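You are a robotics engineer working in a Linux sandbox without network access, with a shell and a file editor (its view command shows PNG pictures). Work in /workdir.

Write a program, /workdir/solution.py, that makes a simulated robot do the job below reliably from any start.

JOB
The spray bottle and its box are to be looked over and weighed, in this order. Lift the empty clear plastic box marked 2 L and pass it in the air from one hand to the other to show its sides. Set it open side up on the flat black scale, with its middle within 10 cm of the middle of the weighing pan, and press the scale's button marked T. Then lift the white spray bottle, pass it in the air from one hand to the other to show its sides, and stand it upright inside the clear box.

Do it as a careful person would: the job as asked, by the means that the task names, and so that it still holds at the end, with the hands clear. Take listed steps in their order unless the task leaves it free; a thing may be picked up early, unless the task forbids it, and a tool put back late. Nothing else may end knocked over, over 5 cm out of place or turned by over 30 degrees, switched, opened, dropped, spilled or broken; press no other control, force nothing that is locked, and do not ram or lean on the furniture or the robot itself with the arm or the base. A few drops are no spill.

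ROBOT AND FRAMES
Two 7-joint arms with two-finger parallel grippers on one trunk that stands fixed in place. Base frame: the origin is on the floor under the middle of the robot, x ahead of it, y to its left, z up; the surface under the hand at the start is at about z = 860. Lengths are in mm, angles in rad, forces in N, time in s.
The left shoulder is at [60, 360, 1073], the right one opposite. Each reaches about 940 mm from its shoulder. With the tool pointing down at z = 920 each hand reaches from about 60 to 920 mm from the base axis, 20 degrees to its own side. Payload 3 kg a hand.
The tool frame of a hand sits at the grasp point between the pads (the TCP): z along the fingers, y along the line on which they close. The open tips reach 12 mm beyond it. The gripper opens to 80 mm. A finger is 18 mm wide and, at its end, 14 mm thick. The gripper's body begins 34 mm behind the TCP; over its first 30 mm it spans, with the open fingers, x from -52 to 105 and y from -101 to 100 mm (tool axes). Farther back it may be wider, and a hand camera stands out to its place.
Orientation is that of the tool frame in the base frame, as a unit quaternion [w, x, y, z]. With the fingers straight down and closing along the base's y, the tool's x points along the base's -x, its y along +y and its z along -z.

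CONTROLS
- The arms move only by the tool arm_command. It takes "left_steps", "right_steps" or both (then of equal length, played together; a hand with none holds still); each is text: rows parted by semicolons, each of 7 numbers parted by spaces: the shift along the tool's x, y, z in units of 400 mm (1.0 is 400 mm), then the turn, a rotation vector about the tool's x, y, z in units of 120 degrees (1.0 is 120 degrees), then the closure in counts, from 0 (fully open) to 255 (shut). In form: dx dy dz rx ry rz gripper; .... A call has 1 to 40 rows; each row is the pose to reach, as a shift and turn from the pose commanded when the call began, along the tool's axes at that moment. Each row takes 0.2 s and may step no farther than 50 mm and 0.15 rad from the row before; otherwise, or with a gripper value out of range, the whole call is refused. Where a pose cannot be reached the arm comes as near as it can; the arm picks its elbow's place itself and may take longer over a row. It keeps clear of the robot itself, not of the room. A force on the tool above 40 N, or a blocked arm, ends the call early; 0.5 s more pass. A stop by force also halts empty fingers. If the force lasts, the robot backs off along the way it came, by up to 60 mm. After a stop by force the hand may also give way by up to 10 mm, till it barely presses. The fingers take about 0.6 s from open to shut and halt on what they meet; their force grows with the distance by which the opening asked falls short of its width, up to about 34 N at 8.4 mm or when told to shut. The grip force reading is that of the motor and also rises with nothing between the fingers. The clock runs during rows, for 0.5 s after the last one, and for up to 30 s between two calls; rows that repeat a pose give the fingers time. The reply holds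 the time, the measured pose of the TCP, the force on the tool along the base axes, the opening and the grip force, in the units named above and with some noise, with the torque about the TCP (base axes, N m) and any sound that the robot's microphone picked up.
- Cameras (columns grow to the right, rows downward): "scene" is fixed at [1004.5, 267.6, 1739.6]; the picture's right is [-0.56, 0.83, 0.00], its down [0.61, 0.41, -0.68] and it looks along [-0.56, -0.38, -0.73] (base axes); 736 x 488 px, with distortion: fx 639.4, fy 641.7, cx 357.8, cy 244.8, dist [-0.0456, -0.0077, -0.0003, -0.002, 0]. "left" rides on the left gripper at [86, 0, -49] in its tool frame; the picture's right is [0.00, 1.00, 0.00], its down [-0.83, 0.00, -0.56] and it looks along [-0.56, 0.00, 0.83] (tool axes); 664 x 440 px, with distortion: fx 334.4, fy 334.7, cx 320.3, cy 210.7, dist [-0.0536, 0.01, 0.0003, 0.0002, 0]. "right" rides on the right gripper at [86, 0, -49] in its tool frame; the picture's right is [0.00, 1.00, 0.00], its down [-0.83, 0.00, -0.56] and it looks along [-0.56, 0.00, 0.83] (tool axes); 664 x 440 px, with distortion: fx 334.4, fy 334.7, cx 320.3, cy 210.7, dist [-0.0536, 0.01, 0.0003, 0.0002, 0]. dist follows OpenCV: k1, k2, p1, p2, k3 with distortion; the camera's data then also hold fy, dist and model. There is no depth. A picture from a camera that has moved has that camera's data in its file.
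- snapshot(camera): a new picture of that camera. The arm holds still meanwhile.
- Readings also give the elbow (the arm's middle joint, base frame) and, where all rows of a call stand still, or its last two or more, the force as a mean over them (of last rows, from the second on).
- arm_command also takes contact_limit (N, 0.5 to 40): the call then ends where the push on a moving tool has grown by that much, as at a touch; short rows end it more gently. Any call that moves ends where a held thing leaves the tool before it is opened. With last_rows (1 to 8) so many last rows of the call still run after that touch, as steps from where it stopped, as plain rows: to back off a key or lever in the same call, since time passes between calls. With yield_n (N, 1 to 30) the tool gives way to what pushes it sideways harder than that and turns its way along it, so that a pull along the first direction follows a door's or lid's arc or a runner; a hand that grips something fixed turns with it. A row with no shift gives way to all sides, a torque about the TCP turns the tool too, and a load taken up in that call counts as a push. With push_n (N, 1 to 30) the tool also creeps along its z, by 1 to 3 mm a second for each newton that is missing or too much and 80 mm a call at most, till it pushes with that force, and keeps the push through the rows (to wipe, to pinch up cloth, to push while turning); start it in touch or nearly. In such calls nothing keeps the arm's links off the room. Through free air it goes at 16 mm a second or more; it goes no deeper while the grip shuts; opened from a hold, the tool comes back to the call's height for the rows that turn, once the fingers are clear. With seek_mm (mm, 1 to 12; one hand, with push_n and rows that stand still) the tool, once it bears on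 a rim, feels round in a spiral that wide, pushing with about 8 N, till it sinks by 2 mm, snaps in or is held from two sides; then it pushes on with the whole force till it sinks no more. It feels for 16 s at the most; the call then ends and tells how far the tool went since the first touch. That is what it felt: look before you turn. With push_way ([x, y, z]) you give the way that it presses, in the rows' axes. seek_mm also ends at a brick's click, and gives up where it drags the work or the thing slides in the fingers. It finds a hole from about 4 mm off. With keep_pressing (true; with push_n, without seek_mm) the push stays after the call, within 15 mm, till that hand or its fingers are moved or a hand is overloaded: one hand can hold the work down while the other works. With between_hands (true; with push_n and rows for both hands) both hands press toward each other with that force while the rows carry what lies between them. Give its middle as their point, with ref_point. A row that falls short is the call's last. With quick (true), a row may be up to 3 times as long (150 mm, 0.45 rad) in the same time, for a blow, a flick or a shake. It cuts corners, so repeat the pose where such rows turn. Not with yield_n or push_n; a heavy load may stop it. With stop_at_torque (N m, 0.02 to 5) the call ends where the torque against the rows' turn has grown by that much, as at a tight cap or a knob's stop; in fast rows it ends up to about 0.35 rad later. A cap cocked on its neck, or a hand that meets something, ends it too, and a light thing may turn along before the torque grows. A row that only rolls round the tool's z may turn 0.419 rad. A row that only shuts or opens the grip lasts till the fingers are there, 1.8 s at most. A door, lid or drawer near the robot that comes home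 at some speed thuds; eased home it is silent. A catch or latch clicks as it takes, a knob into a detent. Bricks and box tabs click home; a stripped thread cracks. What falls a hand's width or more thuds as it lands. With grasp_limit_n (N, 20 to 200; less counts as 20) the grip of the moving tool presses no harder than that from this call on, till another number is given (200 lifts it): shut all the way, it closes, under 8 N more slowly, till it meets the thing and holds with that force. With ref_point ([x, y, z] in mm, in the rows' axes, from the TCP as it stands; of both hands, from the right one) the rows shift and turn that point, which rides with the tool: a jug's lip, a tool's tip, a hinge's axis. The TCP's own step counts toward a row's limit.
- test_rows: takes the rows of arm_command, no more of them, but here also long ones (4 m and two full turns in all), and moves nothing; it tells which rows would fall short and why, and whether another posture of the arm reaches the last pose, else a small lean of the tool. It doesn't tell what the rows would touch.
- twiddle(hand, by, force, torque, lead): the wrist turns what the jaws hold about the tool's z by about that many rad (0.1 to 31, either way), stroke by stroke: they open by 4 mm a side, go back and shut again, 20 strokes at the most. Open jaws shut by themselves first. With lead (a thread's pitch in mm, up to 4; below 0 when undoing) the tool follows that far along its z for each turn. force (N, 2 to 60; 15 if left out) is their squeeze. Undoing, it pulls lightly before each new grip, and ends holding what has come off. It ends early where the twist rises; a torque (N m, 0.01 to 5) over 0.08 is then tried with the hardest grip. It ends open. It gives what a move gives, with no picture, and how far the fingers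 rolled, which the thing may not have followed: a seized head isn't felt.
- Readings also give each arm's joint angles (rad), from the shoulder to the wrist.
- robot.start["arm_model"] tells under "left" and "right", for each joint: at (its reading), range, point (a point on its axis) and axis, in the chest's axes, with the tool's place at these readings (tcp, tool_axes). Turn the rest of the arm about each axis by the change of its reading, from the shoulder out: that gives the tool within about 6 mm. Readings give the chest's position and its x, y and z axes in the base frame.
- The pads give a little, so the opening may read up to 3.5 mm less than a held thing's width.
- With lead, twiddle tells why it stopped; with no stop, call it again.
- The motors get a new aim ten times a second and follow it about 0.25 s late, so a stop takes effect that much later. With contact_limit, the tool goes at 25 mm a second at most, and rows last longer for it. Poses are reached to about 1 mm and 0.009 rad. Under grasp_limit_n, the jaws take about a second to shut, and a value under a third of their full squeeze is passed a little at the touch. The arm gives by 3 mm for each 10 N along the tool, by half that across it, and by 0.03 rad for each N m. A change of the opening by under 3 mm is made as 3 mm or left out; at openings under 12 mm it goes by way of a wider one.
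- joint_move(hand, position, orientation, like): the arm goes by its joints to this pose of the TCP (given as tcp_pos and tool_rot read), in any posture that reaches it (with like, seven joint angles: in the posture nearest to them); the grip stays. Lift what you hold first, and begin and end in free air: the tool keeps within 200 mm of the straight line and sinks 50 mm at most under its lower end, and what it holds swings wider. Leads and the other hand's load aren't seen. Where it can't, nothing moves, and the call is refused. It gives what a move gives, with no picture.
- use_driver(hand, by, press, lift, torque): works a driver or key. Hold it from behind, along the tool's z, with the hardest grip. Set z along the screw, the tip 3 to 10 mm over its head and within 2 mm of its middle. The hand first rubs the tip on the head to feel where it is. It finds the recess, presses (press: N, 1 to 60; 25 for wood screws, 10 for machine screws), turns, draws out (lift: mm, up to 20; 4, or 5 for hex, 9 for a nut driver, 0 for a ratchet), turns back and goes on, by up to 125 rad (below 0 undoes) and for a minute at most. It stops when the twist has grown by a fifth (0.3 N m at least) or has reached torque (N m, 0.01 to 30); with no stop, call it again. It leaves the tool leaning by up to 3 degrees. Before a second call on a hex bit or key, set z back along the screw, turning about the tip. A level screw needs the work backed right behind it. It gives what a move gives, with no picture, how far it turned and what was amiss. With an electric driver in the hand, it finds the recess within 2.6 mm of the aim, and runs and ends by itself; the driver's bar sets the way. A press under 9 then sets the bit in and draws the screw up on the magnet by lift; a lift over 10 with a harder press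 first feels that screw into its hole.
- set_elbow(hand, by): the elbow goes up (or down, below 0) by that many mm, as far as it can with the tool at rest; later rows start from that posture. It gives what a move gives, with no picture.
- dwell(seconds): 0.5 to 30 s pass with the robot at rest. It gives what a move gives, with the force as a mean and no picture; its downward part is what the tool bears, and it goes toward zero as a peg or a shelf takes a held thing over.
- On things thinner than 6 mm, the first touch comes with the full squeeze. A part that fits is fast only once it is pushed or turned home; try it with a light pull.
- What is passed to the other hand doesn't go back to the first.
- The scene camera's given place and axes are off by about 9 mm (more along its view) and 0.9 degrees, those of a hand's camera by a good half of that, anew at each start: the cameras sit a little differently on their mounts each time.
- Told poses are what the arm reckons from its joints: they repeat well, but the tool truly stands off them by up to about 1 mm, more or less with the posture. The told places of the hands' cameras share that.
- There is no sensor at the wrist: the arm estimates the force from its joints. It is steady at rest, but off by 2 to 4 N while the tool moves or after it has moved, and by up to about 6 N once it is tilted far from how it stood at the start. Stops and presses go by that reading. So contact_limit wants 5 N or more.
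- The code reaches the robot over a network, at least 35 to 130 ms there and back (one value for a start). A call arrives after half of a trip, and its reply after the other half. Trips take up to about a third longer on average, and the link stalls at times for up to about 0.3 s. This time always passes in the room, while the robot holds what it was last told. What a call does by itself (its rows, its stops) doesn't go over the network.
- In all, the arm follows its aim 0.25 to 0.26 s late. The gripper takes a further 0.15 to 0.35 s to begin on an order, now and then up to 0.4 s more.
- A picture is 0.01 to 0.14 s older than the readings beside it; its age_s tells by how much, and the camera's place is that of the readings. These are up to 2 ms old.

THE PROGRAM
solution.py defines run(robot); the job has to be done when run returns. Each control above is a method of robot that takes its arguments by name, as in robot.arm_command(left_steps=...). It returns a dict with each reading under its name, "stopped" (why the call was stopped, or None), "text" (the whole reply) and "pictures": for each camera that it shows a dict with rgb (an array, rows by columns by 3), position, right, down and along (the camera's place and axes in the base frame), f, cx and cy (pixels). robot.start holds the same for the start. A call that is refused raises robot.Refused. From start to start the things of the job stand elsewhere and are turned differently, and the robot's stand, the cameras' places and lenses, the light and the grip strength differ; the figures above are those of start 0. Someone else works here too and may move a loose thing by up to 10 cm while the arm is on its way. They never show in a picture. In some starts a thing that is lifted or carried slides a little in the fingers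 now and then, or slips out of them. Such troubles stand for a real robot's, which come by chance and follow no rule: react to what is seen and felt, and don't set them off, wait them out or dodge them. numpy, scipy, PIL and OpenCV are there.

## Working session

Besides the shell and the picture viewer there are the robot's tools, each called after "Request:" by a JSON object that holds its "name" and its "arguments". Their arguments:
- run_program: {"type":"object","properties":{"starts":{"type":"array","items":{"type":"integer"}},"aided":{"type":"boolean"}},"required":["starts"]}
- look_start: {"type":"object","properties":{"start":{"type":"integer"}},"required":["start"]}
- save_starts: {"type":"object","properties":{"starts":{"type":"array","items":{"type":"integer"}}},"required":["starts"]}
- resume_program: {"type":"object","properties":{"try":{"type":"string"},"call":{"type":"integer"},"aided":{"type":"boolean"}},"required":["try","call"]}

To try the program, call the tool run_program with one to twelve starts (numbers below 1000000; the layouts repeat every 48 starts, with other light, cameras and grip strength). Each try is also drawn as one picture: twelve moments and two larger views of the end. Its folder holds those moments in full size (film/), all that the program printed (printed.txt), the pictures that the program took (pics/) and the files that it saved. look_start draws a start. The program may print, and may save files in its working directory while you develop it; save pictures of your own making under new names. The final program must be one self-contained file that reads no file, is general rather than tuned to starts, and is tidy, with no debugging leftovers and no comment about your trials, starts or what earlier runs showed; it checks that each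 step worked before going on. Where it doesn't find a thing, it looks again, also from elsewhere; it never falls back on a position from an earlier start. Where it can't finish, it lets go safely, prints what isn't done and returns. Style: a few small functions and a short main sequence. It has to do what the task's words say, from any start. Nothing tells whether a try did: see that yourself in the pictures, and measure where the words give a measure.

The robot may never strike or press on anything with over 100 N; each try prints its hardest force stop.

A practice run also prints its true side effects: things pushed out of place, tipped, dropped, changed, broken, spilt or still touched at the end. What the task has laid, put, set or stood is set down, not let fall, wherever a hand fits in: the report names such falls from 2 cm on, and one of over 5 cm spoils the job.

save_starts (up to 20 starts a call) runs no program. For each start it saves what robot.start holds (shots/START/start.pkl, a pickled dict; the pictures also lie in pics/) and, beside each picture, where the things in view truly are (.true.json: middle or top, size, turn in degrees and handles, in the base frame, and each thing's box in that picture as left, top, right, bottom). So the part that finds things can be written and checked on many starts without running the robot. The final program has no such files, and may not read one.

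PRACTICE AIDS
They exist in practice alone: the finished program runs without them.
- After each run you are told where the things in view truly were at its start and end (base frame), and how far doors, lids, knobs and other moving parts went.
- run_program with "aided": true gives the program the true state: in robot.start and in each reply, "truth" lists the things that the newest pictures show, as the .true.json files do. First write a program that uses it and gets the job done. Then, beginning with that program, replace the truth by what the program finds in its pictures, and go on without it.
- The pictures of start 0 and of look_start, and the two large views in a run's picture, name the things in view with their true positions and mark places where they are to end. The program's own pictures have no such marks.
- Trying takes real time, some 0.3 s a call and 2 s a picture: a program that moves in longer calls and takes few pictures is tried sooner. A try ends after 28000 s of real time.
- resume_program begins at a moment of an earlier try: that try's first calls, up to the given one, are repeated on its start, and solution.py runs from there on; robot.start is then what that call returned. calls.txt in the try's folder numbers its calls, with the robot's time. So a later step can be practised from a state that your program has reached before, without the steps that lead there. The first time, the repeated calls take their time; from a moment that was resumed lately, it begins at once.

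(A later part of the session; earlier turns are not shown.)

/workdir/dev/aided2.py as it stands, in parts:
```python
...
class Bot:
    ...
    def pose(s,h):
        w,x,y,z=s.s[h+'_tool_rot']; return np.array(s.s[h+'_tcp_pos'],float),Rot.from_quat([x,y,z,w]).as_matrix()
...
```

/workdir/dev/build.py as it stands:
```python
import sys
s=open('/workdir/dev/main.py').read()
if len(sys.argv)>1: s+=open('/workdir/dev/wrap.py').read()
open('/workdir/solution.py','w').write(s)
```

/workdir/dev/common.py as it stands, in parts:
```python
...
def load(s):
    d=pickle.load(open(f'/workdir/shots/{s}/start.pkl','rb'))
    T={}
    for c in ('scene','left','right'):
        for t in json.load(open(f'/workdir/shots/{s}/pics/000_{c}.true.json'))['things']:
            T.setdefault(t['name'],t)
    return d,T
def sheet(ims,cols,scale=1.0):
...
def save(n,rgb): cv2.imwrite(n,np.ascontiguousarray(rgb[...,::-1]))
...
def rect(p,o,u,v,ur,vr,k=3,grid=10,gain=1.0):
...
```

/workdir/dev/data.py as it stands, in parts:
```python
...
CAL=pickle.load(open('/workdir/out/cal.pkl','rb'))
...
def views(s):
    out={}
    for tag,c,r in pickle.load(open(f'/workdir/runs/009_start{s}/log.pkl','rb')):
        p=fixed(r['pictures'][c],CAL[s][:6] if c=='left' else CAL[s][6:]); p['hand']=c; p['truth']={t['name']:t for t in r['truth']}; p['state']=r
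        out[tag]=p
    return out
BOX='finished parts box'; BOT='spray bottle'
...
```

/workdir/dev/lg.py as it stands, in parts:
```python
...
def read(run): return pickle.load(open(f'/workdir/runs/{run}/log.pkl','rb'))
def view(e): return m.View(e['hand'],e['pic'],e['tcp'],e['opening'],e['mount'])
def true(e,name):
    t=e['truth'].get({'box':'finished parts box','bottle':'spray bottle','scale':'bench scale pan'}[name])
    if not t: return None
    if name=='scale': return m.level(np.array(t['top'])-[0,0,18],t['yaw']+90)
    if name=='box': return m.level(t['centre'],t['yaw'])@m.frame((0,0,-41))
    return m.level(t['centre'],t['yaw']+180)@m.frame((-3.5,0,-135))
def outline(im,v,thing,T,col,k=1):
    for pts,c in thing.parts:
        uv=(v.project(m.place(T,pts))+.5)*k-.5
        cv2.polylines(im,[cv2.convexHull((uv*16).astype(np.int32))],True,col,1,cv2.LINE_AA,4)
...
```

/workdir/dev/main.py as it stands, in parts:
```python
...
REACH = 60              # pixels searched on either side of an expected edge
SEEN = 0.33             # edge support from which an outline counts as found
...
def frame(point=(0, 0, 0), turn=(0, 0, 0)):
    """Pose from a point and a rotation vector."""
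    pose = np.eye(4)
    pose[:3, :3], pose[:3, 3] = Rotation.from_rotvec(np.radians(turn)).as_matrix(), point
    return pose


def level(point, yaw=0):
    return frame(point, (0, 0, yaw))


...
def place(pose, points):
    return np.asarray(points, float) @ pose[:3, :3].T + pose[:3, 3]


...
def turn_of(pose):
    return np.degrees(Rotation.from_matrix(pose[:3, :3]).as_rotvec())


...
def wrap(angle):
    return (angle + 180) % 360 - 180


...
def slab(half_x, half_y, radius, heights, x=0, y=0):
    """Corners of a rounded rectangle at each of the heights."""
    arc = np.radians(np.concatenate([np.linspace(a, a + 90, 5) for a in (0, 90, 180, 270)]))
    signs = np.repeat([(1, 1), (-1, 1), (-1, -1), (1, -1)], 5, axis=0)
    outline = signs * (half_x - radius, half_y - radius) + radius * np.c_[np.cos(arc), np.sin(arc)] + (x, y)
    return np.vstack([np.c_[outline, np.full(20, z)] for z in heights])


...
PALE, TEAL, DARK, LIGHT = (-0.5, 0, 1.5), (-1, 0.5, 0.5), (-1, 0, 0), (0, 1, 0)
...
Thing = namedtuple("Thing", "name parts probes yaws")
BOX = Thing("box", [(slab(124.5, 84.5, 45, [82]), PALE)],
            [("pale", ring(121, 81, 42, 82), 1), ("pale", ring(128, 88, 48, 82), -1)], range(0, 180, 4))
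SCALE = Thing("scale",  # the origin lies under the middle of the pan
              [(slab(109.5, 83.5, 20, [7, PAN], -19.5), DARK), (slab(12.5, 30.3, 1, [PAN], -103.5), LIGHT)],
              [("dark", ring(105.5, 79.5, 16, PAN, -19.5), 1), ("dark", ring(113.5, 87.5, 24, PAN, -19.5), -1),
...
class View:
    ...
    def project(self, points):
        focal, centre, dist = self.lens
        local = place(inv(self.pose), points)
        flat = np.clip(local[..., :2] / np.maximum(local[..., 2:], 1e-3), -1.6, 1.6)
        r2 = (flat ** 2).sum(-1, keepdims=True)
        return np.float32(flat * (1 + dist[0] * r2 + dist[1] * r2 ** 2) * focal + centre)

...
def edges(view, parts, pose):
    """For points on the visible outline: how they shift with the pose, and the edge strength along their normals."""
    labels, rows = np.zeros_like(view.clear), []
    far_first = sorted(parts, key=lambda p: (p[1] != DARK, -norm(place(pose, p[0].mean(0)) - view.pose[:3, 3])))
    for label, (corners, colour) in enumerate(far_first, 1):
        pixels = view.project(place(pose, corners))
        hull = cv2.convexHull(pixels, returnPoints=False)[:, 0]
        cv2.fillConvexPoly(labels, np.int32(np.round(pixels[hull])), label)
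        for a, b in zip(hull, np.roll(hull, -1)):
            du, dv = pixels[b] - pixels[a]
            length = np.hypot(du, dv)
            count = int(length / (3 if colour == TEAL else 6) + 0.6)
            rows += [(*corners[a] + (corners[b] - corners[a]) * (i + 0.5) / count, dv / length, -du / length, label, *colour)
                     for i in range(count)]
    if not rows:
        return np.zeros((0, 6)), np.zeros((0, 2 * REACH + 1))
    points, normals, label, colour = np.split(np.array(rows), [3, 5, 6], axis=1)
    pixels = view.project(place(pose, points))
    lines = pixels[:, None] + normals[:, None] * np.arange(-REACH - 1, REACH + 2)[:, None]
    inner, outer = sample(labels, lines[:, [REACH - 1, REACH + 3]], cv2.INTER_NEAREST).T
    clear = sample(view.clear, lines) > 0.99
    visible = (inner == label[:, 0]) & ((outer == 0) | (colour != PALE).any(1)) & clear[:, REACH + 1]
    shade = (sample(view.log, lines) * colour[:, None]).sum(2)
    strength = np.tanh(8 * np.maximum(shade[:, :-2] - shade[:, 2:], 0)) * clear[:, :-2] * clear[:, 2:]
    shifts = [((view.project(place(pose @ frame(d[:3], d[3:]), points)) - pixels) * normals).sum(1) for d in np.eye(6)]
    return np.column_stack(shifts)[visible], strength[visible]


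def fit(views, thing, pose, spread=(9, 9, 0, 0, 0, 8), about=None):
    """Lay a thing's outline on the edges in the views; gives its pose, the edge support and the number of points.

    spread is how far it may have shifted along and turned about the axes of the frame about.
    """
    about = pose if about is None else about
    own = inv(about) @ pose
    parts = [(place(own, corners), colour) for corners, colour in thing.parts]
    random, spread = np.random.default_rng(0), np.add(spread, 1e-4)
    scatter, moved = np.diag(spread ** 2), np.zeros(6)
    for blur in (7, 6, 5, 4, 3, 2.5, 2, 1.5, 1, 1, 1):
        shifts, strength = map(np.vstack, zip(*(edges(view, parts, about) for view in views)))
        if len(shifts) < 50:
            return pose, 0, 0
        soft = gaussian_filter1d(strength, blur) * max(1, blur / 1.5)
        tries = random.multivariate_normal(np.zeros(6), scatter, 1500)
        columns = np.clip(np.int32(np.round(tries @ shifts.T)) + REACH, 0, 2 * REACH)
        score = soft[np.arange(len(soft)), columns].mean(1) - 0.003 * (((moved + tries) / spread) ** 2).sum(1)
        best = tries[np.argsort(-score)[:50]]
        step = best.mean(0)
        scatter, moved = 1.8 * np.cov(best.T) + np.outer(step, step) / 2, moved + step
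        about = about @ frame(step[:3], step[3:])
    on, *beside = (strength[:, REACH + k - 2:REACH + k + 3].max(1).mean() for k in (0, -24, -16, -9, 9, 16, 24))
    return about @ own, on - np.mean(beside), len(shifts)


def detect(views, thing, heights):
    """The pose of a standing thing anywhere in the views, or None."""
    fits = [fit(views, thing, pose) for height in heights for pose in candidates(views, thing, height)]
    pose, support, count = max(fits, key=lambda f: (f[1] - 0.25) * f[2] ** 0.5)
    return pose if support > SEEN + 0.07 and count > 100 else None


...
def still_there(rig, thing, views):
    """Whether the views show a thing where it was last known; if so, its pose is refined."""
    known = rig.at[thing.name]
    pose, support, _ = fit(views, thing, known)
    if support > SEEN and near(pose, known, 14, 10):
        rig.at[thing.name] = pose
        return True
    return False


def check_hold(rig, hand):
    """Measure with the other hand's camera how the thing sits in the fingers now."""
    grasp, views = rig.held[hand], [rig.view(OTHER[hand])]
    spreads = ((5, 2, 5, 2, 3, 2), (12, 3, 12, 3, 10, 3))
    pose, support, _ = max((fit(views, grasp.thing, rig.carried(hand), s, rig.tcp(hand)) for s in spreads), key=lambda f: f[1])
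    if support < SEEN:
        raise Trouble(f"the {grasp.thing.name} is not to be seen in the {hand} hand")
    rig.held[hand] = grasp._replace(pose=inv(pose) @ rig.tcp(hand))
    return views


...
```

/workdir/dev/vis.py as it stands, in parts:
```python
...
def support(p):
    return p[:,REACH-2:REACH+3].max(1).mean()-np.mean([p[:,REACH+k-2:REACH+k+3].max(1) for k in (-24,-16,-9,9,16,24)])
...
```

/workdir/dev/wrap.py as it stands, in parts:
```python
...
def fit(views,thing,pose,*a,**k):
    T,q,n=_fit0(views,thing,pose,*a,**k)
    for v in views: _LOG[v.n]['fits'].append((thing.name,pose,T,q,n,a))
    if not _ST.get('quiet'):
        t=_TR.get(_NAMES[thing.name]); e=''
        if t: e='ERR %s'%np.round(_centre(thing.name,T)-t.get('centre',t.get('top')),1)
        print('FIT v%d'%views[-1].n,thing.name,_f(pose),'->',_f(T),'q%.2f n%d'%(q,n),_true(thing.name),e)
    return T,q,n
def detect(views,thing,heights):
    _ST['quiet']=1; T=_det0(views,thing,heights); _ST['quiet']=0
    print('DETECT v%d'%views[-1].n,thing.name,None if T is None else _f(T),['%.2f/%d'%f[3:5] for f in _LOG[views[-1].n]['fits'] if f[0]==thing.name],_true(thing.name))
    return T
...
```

View /workdir/out/a.png

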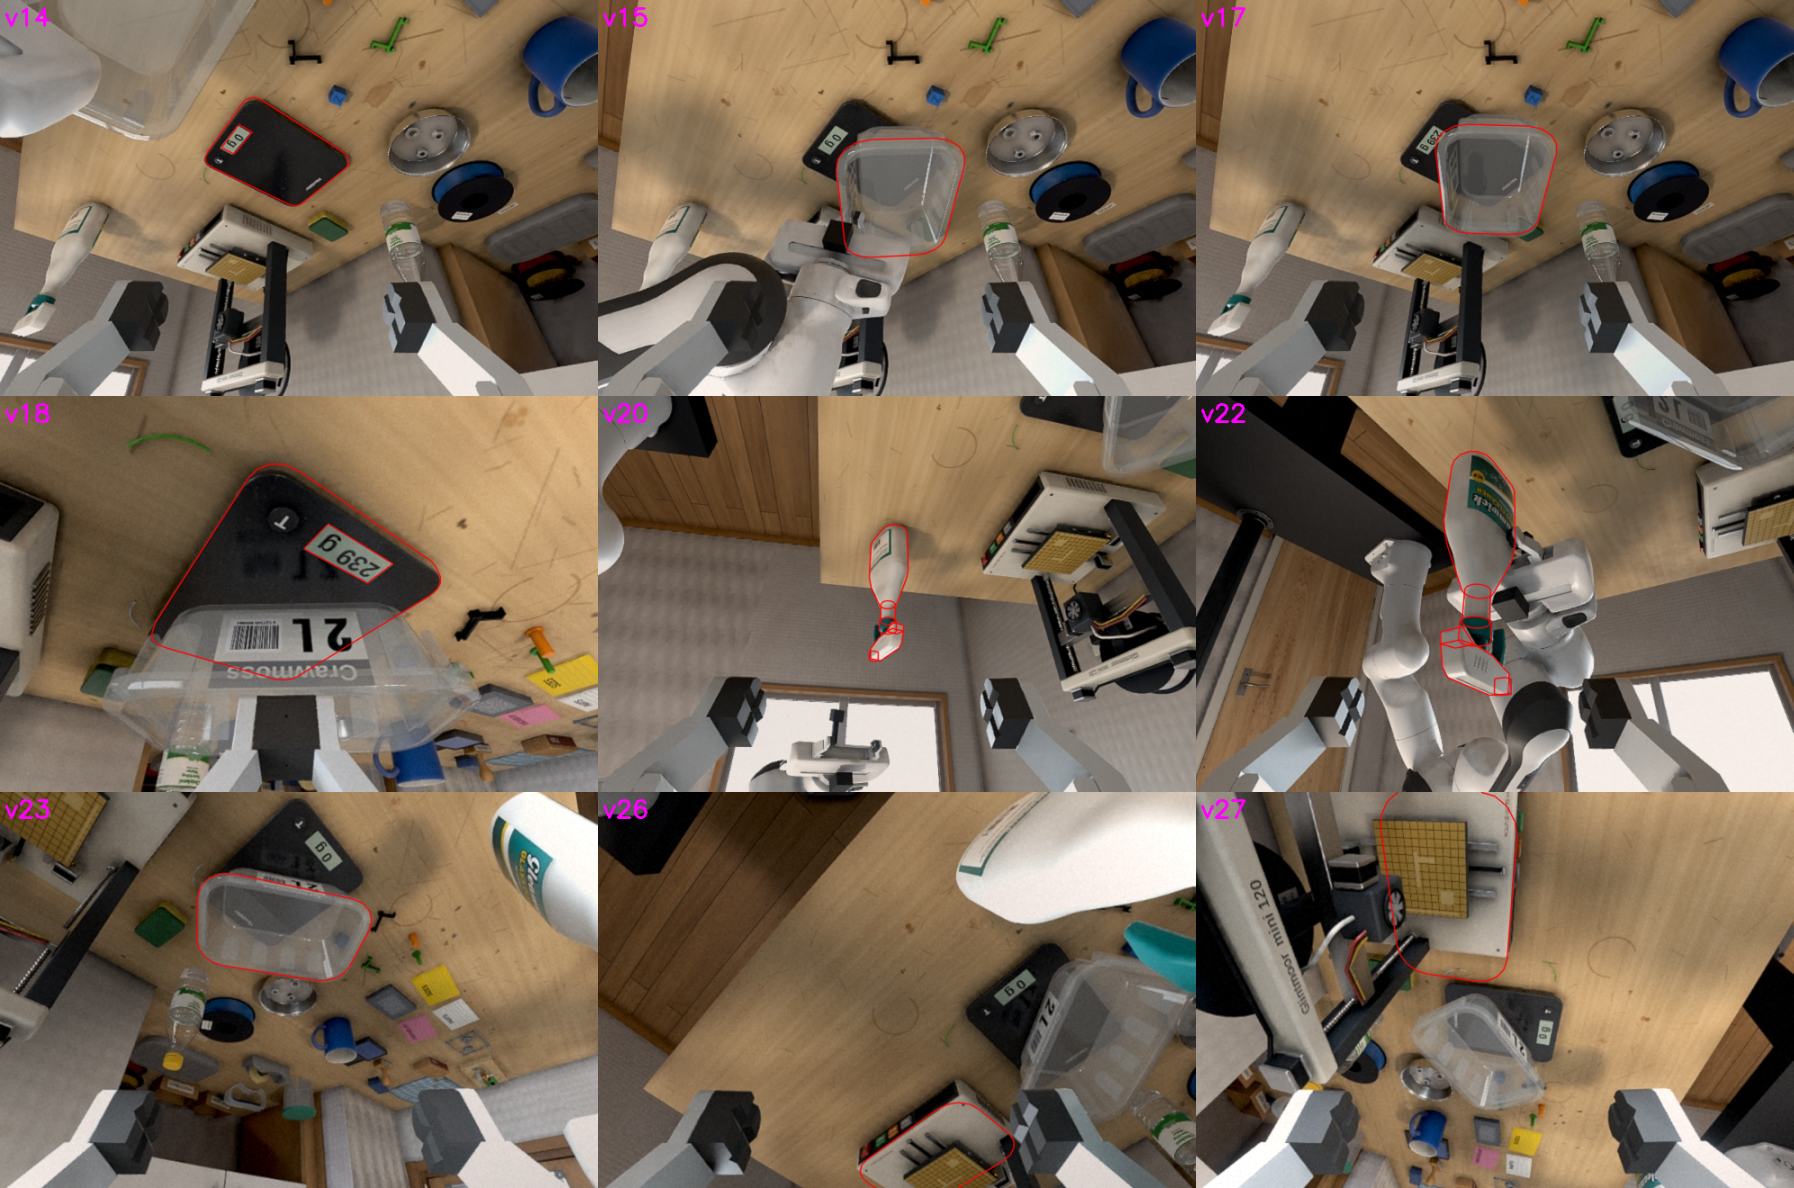

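```bash
cd /workdir/dev && cat > v6.py <<'E'
from lg import *
from common import rect
import data
ims=[]
def pic(e):
    v=view(e); p=dict(e['pic']); p.update(position=v.pose[:3,3],right=v.pose[:3,0],down=v.pose[:3,1],along=v.pose[:3,2]); return p
L=read('011_start100')
def ortho(p,T,axis):
    side=np.sign((p['position']-T[:3,3])@T[:3,1-axis]); d=(62,100)[1-axis if False else (0 if axis==0 else 1)]
    return rect(p,m.place(T,np.eye(3)[1-axis]*side*d),T[:3,axis],[0,0,1],(-140,140),(-15,95),k=3,gain=1.2)
ims.append(ortho(pic(L[18]),true(L[18],'box'),0))
for s in (3,7,9):
    p=data.views(s)['Thigh']; ims.append(ortho(p,data.true(p['truth'],data.BOX),0))
crop=[]
for n in (17,23):
    e=L[n]; v=view(e); T=true(e,'box'); k=4
    im=cv2.resize(e['pic']['rgb'],None,fx=k,fy=k,interpolation=cv2.INTER_CUBIC)
    th=m.BOX._replace(parts=[(m.slab(125,85,45,[76,82]),0),(m.slab(97,57,28,[3]),0)])
    outline(im,v,th,T,(255,0,0),k); c=(v.project(m.place(T,(0,0,41)))*k).astype(int)
    crop.append(im[max(0,c[1]-330):c[1]+330,c[0]-420:c[0]+420])
save('/workdir/out/a.png',np.vstack([sheet(ims,2),sheet(crop,2)]))
E
python3 v6.py
```

```text
(no output)
```

View /workdir/out/a.png

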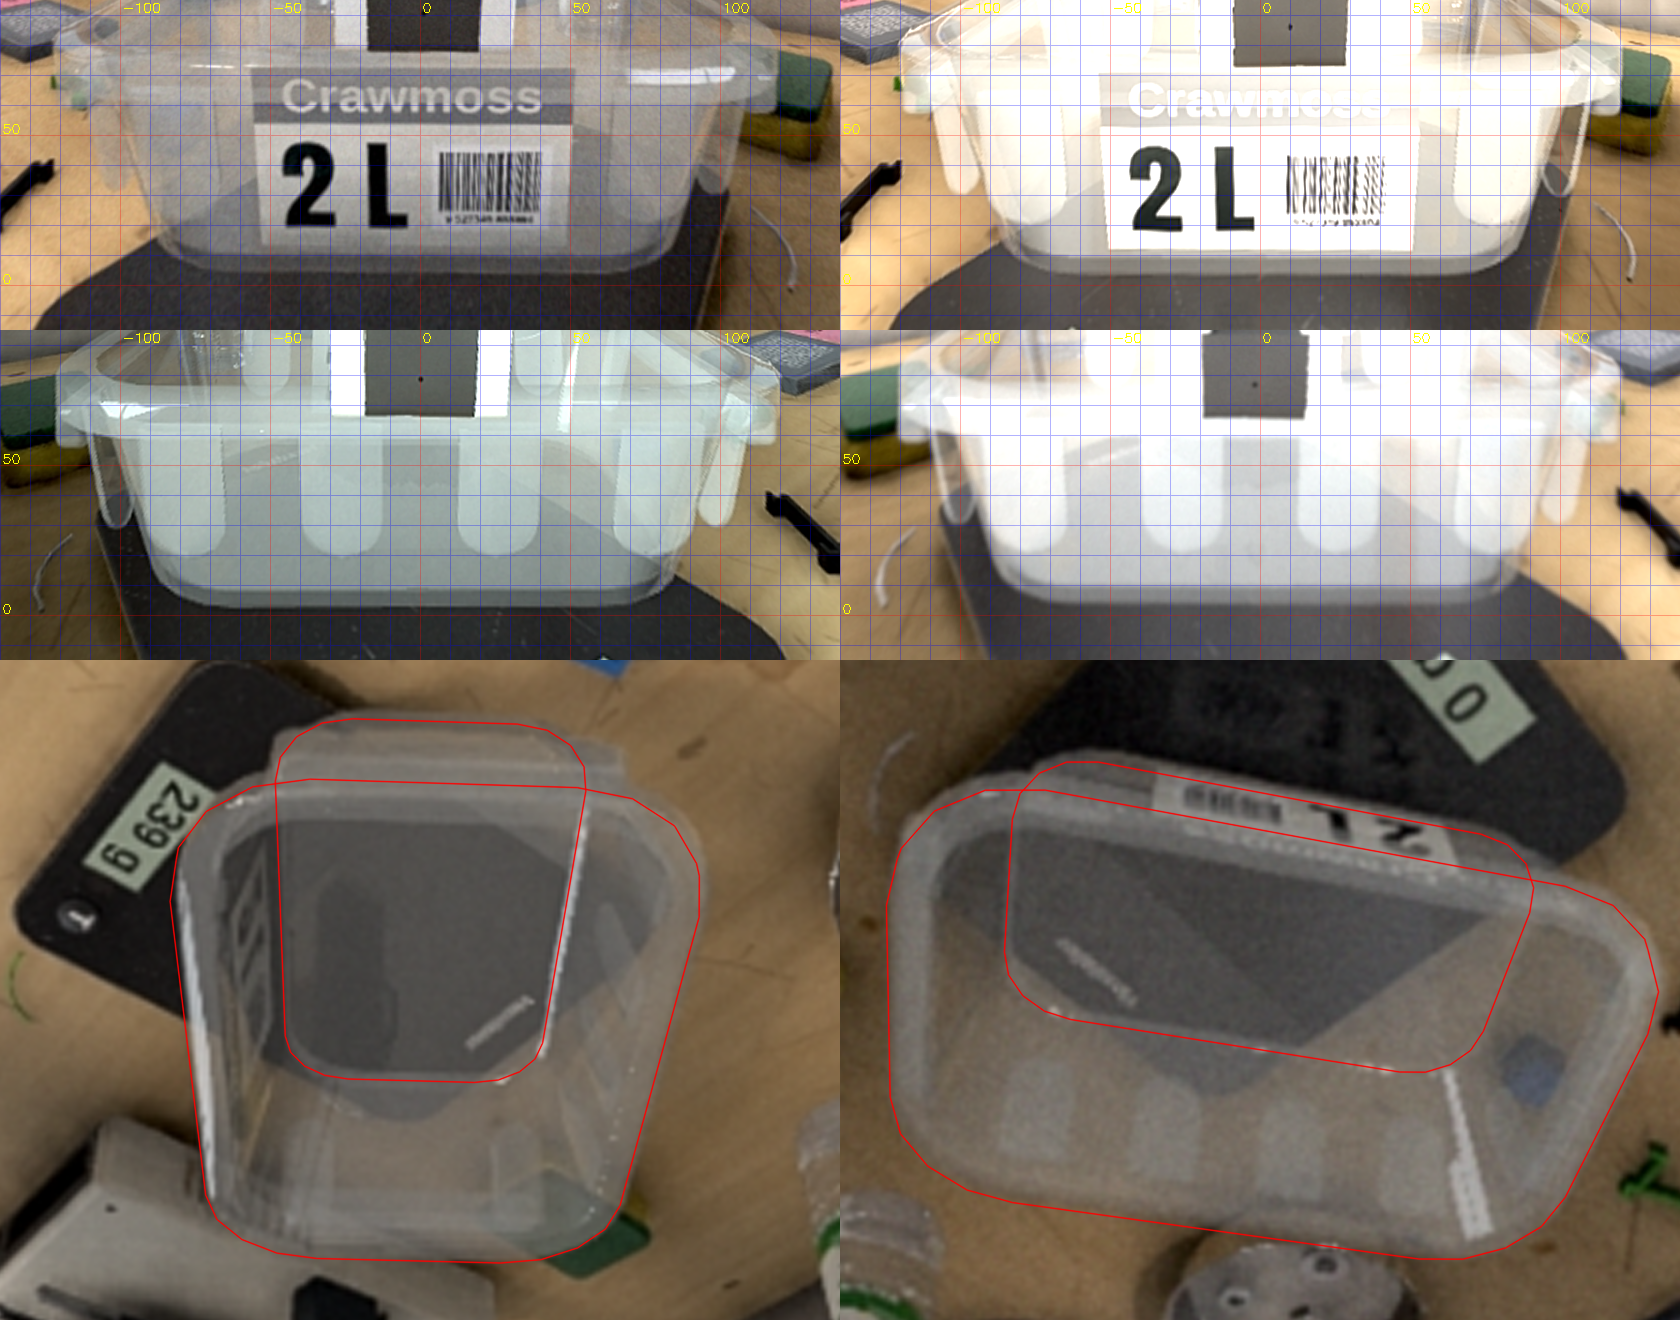

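```bash
cd /workdir && python3 - <<'E'
s=open('dev/main.py').read()
def rep(a,b,n=1):
    global s
    assert s.count(a)>=1,a
    s=s.replace(a,b)
rep('''BOX = Thing("box", [(slab(124.5, 84.5, 45, [82]), PALE)],
''','''BOX = Thing("box",
            [(slab(125, 85, 45, [74, 82]), PALE), (np.vstack([slab(99, 59, 30, [1]), slab(114, 74, 36, [74])]), PALE),
             (slab(116, 55, 4, [27, 74]), PALE)],
''')
rep('''    """For points on the visible outline: how they shift with the pose, and the edge strength along their normals."""''',
'''    """For points on the outline: how they shift with the pose, the edge strength along their normals, and the share in view."""''')
rep("        return np.zeros((0, 6)), np.zeros((0, 2 * REACH + 1))\n","        return np.zeros((0, 6)), np.zeros((0, 2 * REACH + 1)), 0\n")
rep('''    visible = (inner == label[:, 0]) & ((outer == 0) | (colour != PALE).any(1)) & clear[:, REACH + 1]
''','''    visible = (inner == label[:, 0]) & ((outer == 0) | (colour != PALE).any(1)) & clear[:, REACH + 1]
''')
rep("    return np.column_stack(shifts)[visible], strength[visible]\n","    return np.column_stack(shifts)[visible], strength[visible], clear[:, REACH + 1].mean()\n")
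rep('''        shifts, strength = map(np.vstack, zip(*(edges(view, parts, about) for view in views)))
        if len(shifts) < 50:
            return pose, 0, 0
''','''        found = [edges(view, parts, about) for view in views]
        shifts, strength = (np.vstack([each[k] for each in found]) for k in (0, 1))
        if len(shifts) < 45:
            return pose, 0, 0
''')
rep('''    on, *beside = (strength[:, REACH + k - 2:REACH + k + 3].max(1).mean() for k in (0, -24, -16, -9, 9, 16, 24))
    return about @ own, on - np.mean(beside), len(shifts)
''','''    return about @ own, support(strength), max(support(rows) * share ** 2 for _, rows, share in found if len(rows))
''')
rep('''def fit(views, thing, pose,''','''def support(strength):
    """How much stronger the edges are on an outline than beside it."""
    on, *beside = (strength[:, REACH + k - 2:REACH + k + 3].max(1).mean() for k in (0, -24, -16, -9, 9, 16, 24))
    return on - np.mean(beside)


def fit(views, thing, pose,''')
rep('''gives its pose, the edge support and the number of points.''','''gives its pose, its support, and that in the fullest view.''')
rep('''    pose, support, count = max(fits, key=lambda f: (f[1] - 0.25) * f[2] ** 0.5)
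    return pose if support > SEEN + 0.07 and count > 100 else None
''','''    pose, overall, fullest = max(fits, key=lambda f: f[1] + f[2])
    return pose if overall > SEEN + 0.05 and fullest > SEEN + 0.12 else None
''')
rep('''    pose, support, _ = fit(views, thing, known)
    if support > SEEN and''','''    pose, backing, _ = fit(views, thing, known)
    if backing > SEEN and''')
rep('''    pose, support, _ = max((fit(''','''    pose, backing, _ = max((fit(''')
rep("    if support < SEEN:","    if backing < SEEN:")
open('dev/main.py','w').write(s)
w=open('dev/wrap.py').read().replace("'q%.2f n%d'","'q%.2f/%.2f'").replace("'%.2f/%d'%f[3:5]","'%.2f/%.2f'%f[3:5]")
open('dev/wrap.py','w').write(w)
E
cat > dev/t9.py <<'E'
from lg import *
import data
np.set_printoptions(suppress=True,precision=1,linewidth=200)
def old(s):
    out={}
    for tag,c,r in pickle.load(open(f'/workdir/runs/009_start{s}/log.pkl','rb')):
        T=m.frame(r[c+'_tcp_pos']); T[:3,:3]=m.Rotation.from_quat(np.roll(r[c+'_tool_rot'],-1)).as_matrix()
        k=data.CAL[s][:6] if c=='left' else data.CAL[s][6:]
        out[tag]=dict(hand=c,pic=r['pictures'][c],tcp=T,opening=r[c+'_opening'],mount=m.frame(k[:3],k[3:]),truth={t['name']:t for t in r['truth']})
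    return out
if __name__=='__main__':
  O=[old(s) for s in data.S]; L=read('011_start100')
  cases={t:[[o[t]] for o in O] for t in ('sl0','sl1','sr1','boxlook','boxhover','placed','Thigh','rightpre0')}
  cases['far']=[[L[17]],[L[23]],[L[27]]]
  S=m.slab; P=m.PALE
  models={'rim':[(S(124.5,84.5,45,[82]),P)],'full':m.BOX.parts,'notab':m.BOX.parts[:2],'thin':[(S(124.7,84.7,45,[78,82]),P)]+m.BOX.parts[1:]}
  for name,parts in models.items():
    print(name); th=m.BOX._replace(parts=parts); rng=np.random.default_rng(0)
    for tag,sets in cases.items():
        E=[];Q=[]
        for es in sets:
            G=true(es[0],'box')
            if G is None: continue
            d=rng.normal(size=3)*[4,4,3]; T,q,w=m.fit([view(e) for e in es],th,G@m.level((d[0],d[1],0),d[2]))
            if q: D=np.linalg.inv(G)@T; E.append([*D[:2,3],m.turn_of(D)[2]]); Q.append((q,w))
        E=np.array(E); Q=np.array(Q); print('  %-9s'%tag,'rms',np.sqrt((E**2).mean(0)),'max',abs(E).max(0),'q %.2f %.2f whole %.2f %.2f'%(Q[:,0].min(),np.median(Q[:,0]),Q[:,1].min(),np.median(Q[:,1])))
E
cd dev && time python3 t9.py
```

```text
rim
  sl0       rms [4.8 1.5 0.6] max [13.3  3.3  1.8] q 0.48 0.63 whole 0.21 0.63
  sl1       rms [1.7 1.3 0.3] max [3.3 2.8 0.6] q 0.62 0.69 whole 0.62 0.69
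  sr1       rms [6.7 3.5 0.5] max [14.1  8.9  1.1] q 0.51 0.63 whole 0.24 0.62
  boxlook   rms [1.  0.8 0.3] max [2.5 1.7 0.7] q 0.59 0.65 whole 0.59 0.65
  boxhover  rms [3.8 2.  1.2] max [7.5 3.7 2.2] q 0.41 0.49 whole 0.09 0.19
  placed    rms [3.2 2.8 0.4] max [4.3 3.9 0.8] q 0.61 0.65 whole 0.16 0.19
  Thigh     rms [ 2.2 26.   1.9] max [ 4.9 32.1  5.1] q 0.17 0.28 whole 0.07 0.09
  rightpre0 rms [2.  1.1 0.3] max [4.1 1.7 0.6] q 0.59 0.66 whole 0.59 0.66
  far       rms [7.7 5.6 0.9] max [13.1  7.3  1.4] q 0.58 0.59 whole 0.58 0.59
full
  sl0       rms [1.8 7.  5.7] max [ 3.7 24.3 19.5] q 0.27 0.63 whole 0.18 0.63
  sl1       rms [1.1 0.8 0.4] max [2.4 1.3 0.6] q 0.59 0.69 whole 0.59 0.69
  sr1       rms [1.4 2.2 0.8] max [3.7 5.6 1.9] q 0.46 0.62 whole 0.15 0.60
  boxlook   rms [0.8 0.6 0.4] max [1.9 1.3 0.8] q 0.58 0.64 whole 0.58 0.64
  boxhover  rms [2.6 2.1 1.1] max [4.9 4.  3.1] q 0.37 0.45 whole 0.13 0.21
  placed    rms [1.5 1.6 0.3] max [2.6 2.6 0.6] q 0.60 0.65 whole 0.21 0.30
  Thigh     rms [0.9 1.5 0.5] max [2.  2.5 1. ] q 0.41 0.53 whole 0.17 0.19
  rightpre0 rms [1.5 1.1 0.3] max [3.3 1.9 0.7] q 0.59 0.67 whole 0.59 0.67
  far       rms [1.8 1.1 0.7] max [3.  1.6 1.1] q 0.61 0.63 whole 0.61 0.63
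notab
  sl0       rms [1.6 6.8 5.7] max [ 2.9 23.4 19.7] q 0.33 0.63 whole 0.19 0.63
  sl1       rms [1.2 0.8 0.4] max [2.4 1.3 0.6] q 0.59 0.69 whole 0.59 0.69
  sr1       rms [1.4 1.9 0.7] max [2.2 4.8 1.9] q 0.46 0.63 whole 0.14 0.62
  boxlook   rms [0.8 0.6 0.4] max [1.9 1.3 0.8] q 0.58 0.64 whole 0.58 0.64
  boxhover  rms [2.2 2.  0.9] max [5.  3.8 2.1] q 0.41 0.46 whole 0.10 0.22
  placed    rms [1.6 1.6 0.3] max [2.6 2.6 0.5] q 0.60 0.65 whole 0.20 0.31
  Thigh     rms [0.9 2.6 1.7] max [1.7 6.1 4.2] q 0.42 0.50 whole 0.15 0.17
  rightpre0 rms [1.5 1.1 0.3] max [3.3 1.9 0.7] q 0.59 0.67 whole 0.59 0.67
  far       rms [0.4 1.4 0.6] max [0.5 2.1 0.7] q 0.62 0.64 whole 0.62 0.64
thin
  sl0       rms [1.3 6.9 6. ] max [ 2.4 23.8 20.6] q 0.28 0.63 whole 0.17 0.63
  sl1       rms [1.2 0.9 0.3] max [2.3 1.7 0.6] q 0.61 0.69 whole 0.61 0.69
  sr1       rms [1.7 2.2 0.7] max [4.  5.1 1.7] q 0.48 0.61 whole 0.15 0.60
  boxlook   rms [0.9 0.7 0.3] max [2.3 1.5 0.7] q 0.59 0.65 whole 0.59 0.65
  boxhover  rms [2.7 2.  1.1] max [4.1 3.3 2.8] q 0.41 0.45 whole 0.13 0.23
  placed    rms [2.3 2.3 0.3] max [3.6 3.6 0.7] q 0.60 0.65 whole 0.21 0.27
  Thigh     rms [0.8 1.5 0.5] max [1.8 2.4 0.7] q 0.40 0.50 whole 0.16 0.17
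  rightpre0 rms [1.8 1.1 0.3] max [3.8 1.7 0.7] q 0.60 0.66 whole 0.60 0.66
  far       rms [2.1 1.2 0.7] max [3.1 1.6 1.1] q 0.60 0.63 whole 0.60 0.63
real	0m33.251s
user	1m3.809s
sys	0m1.345s
```

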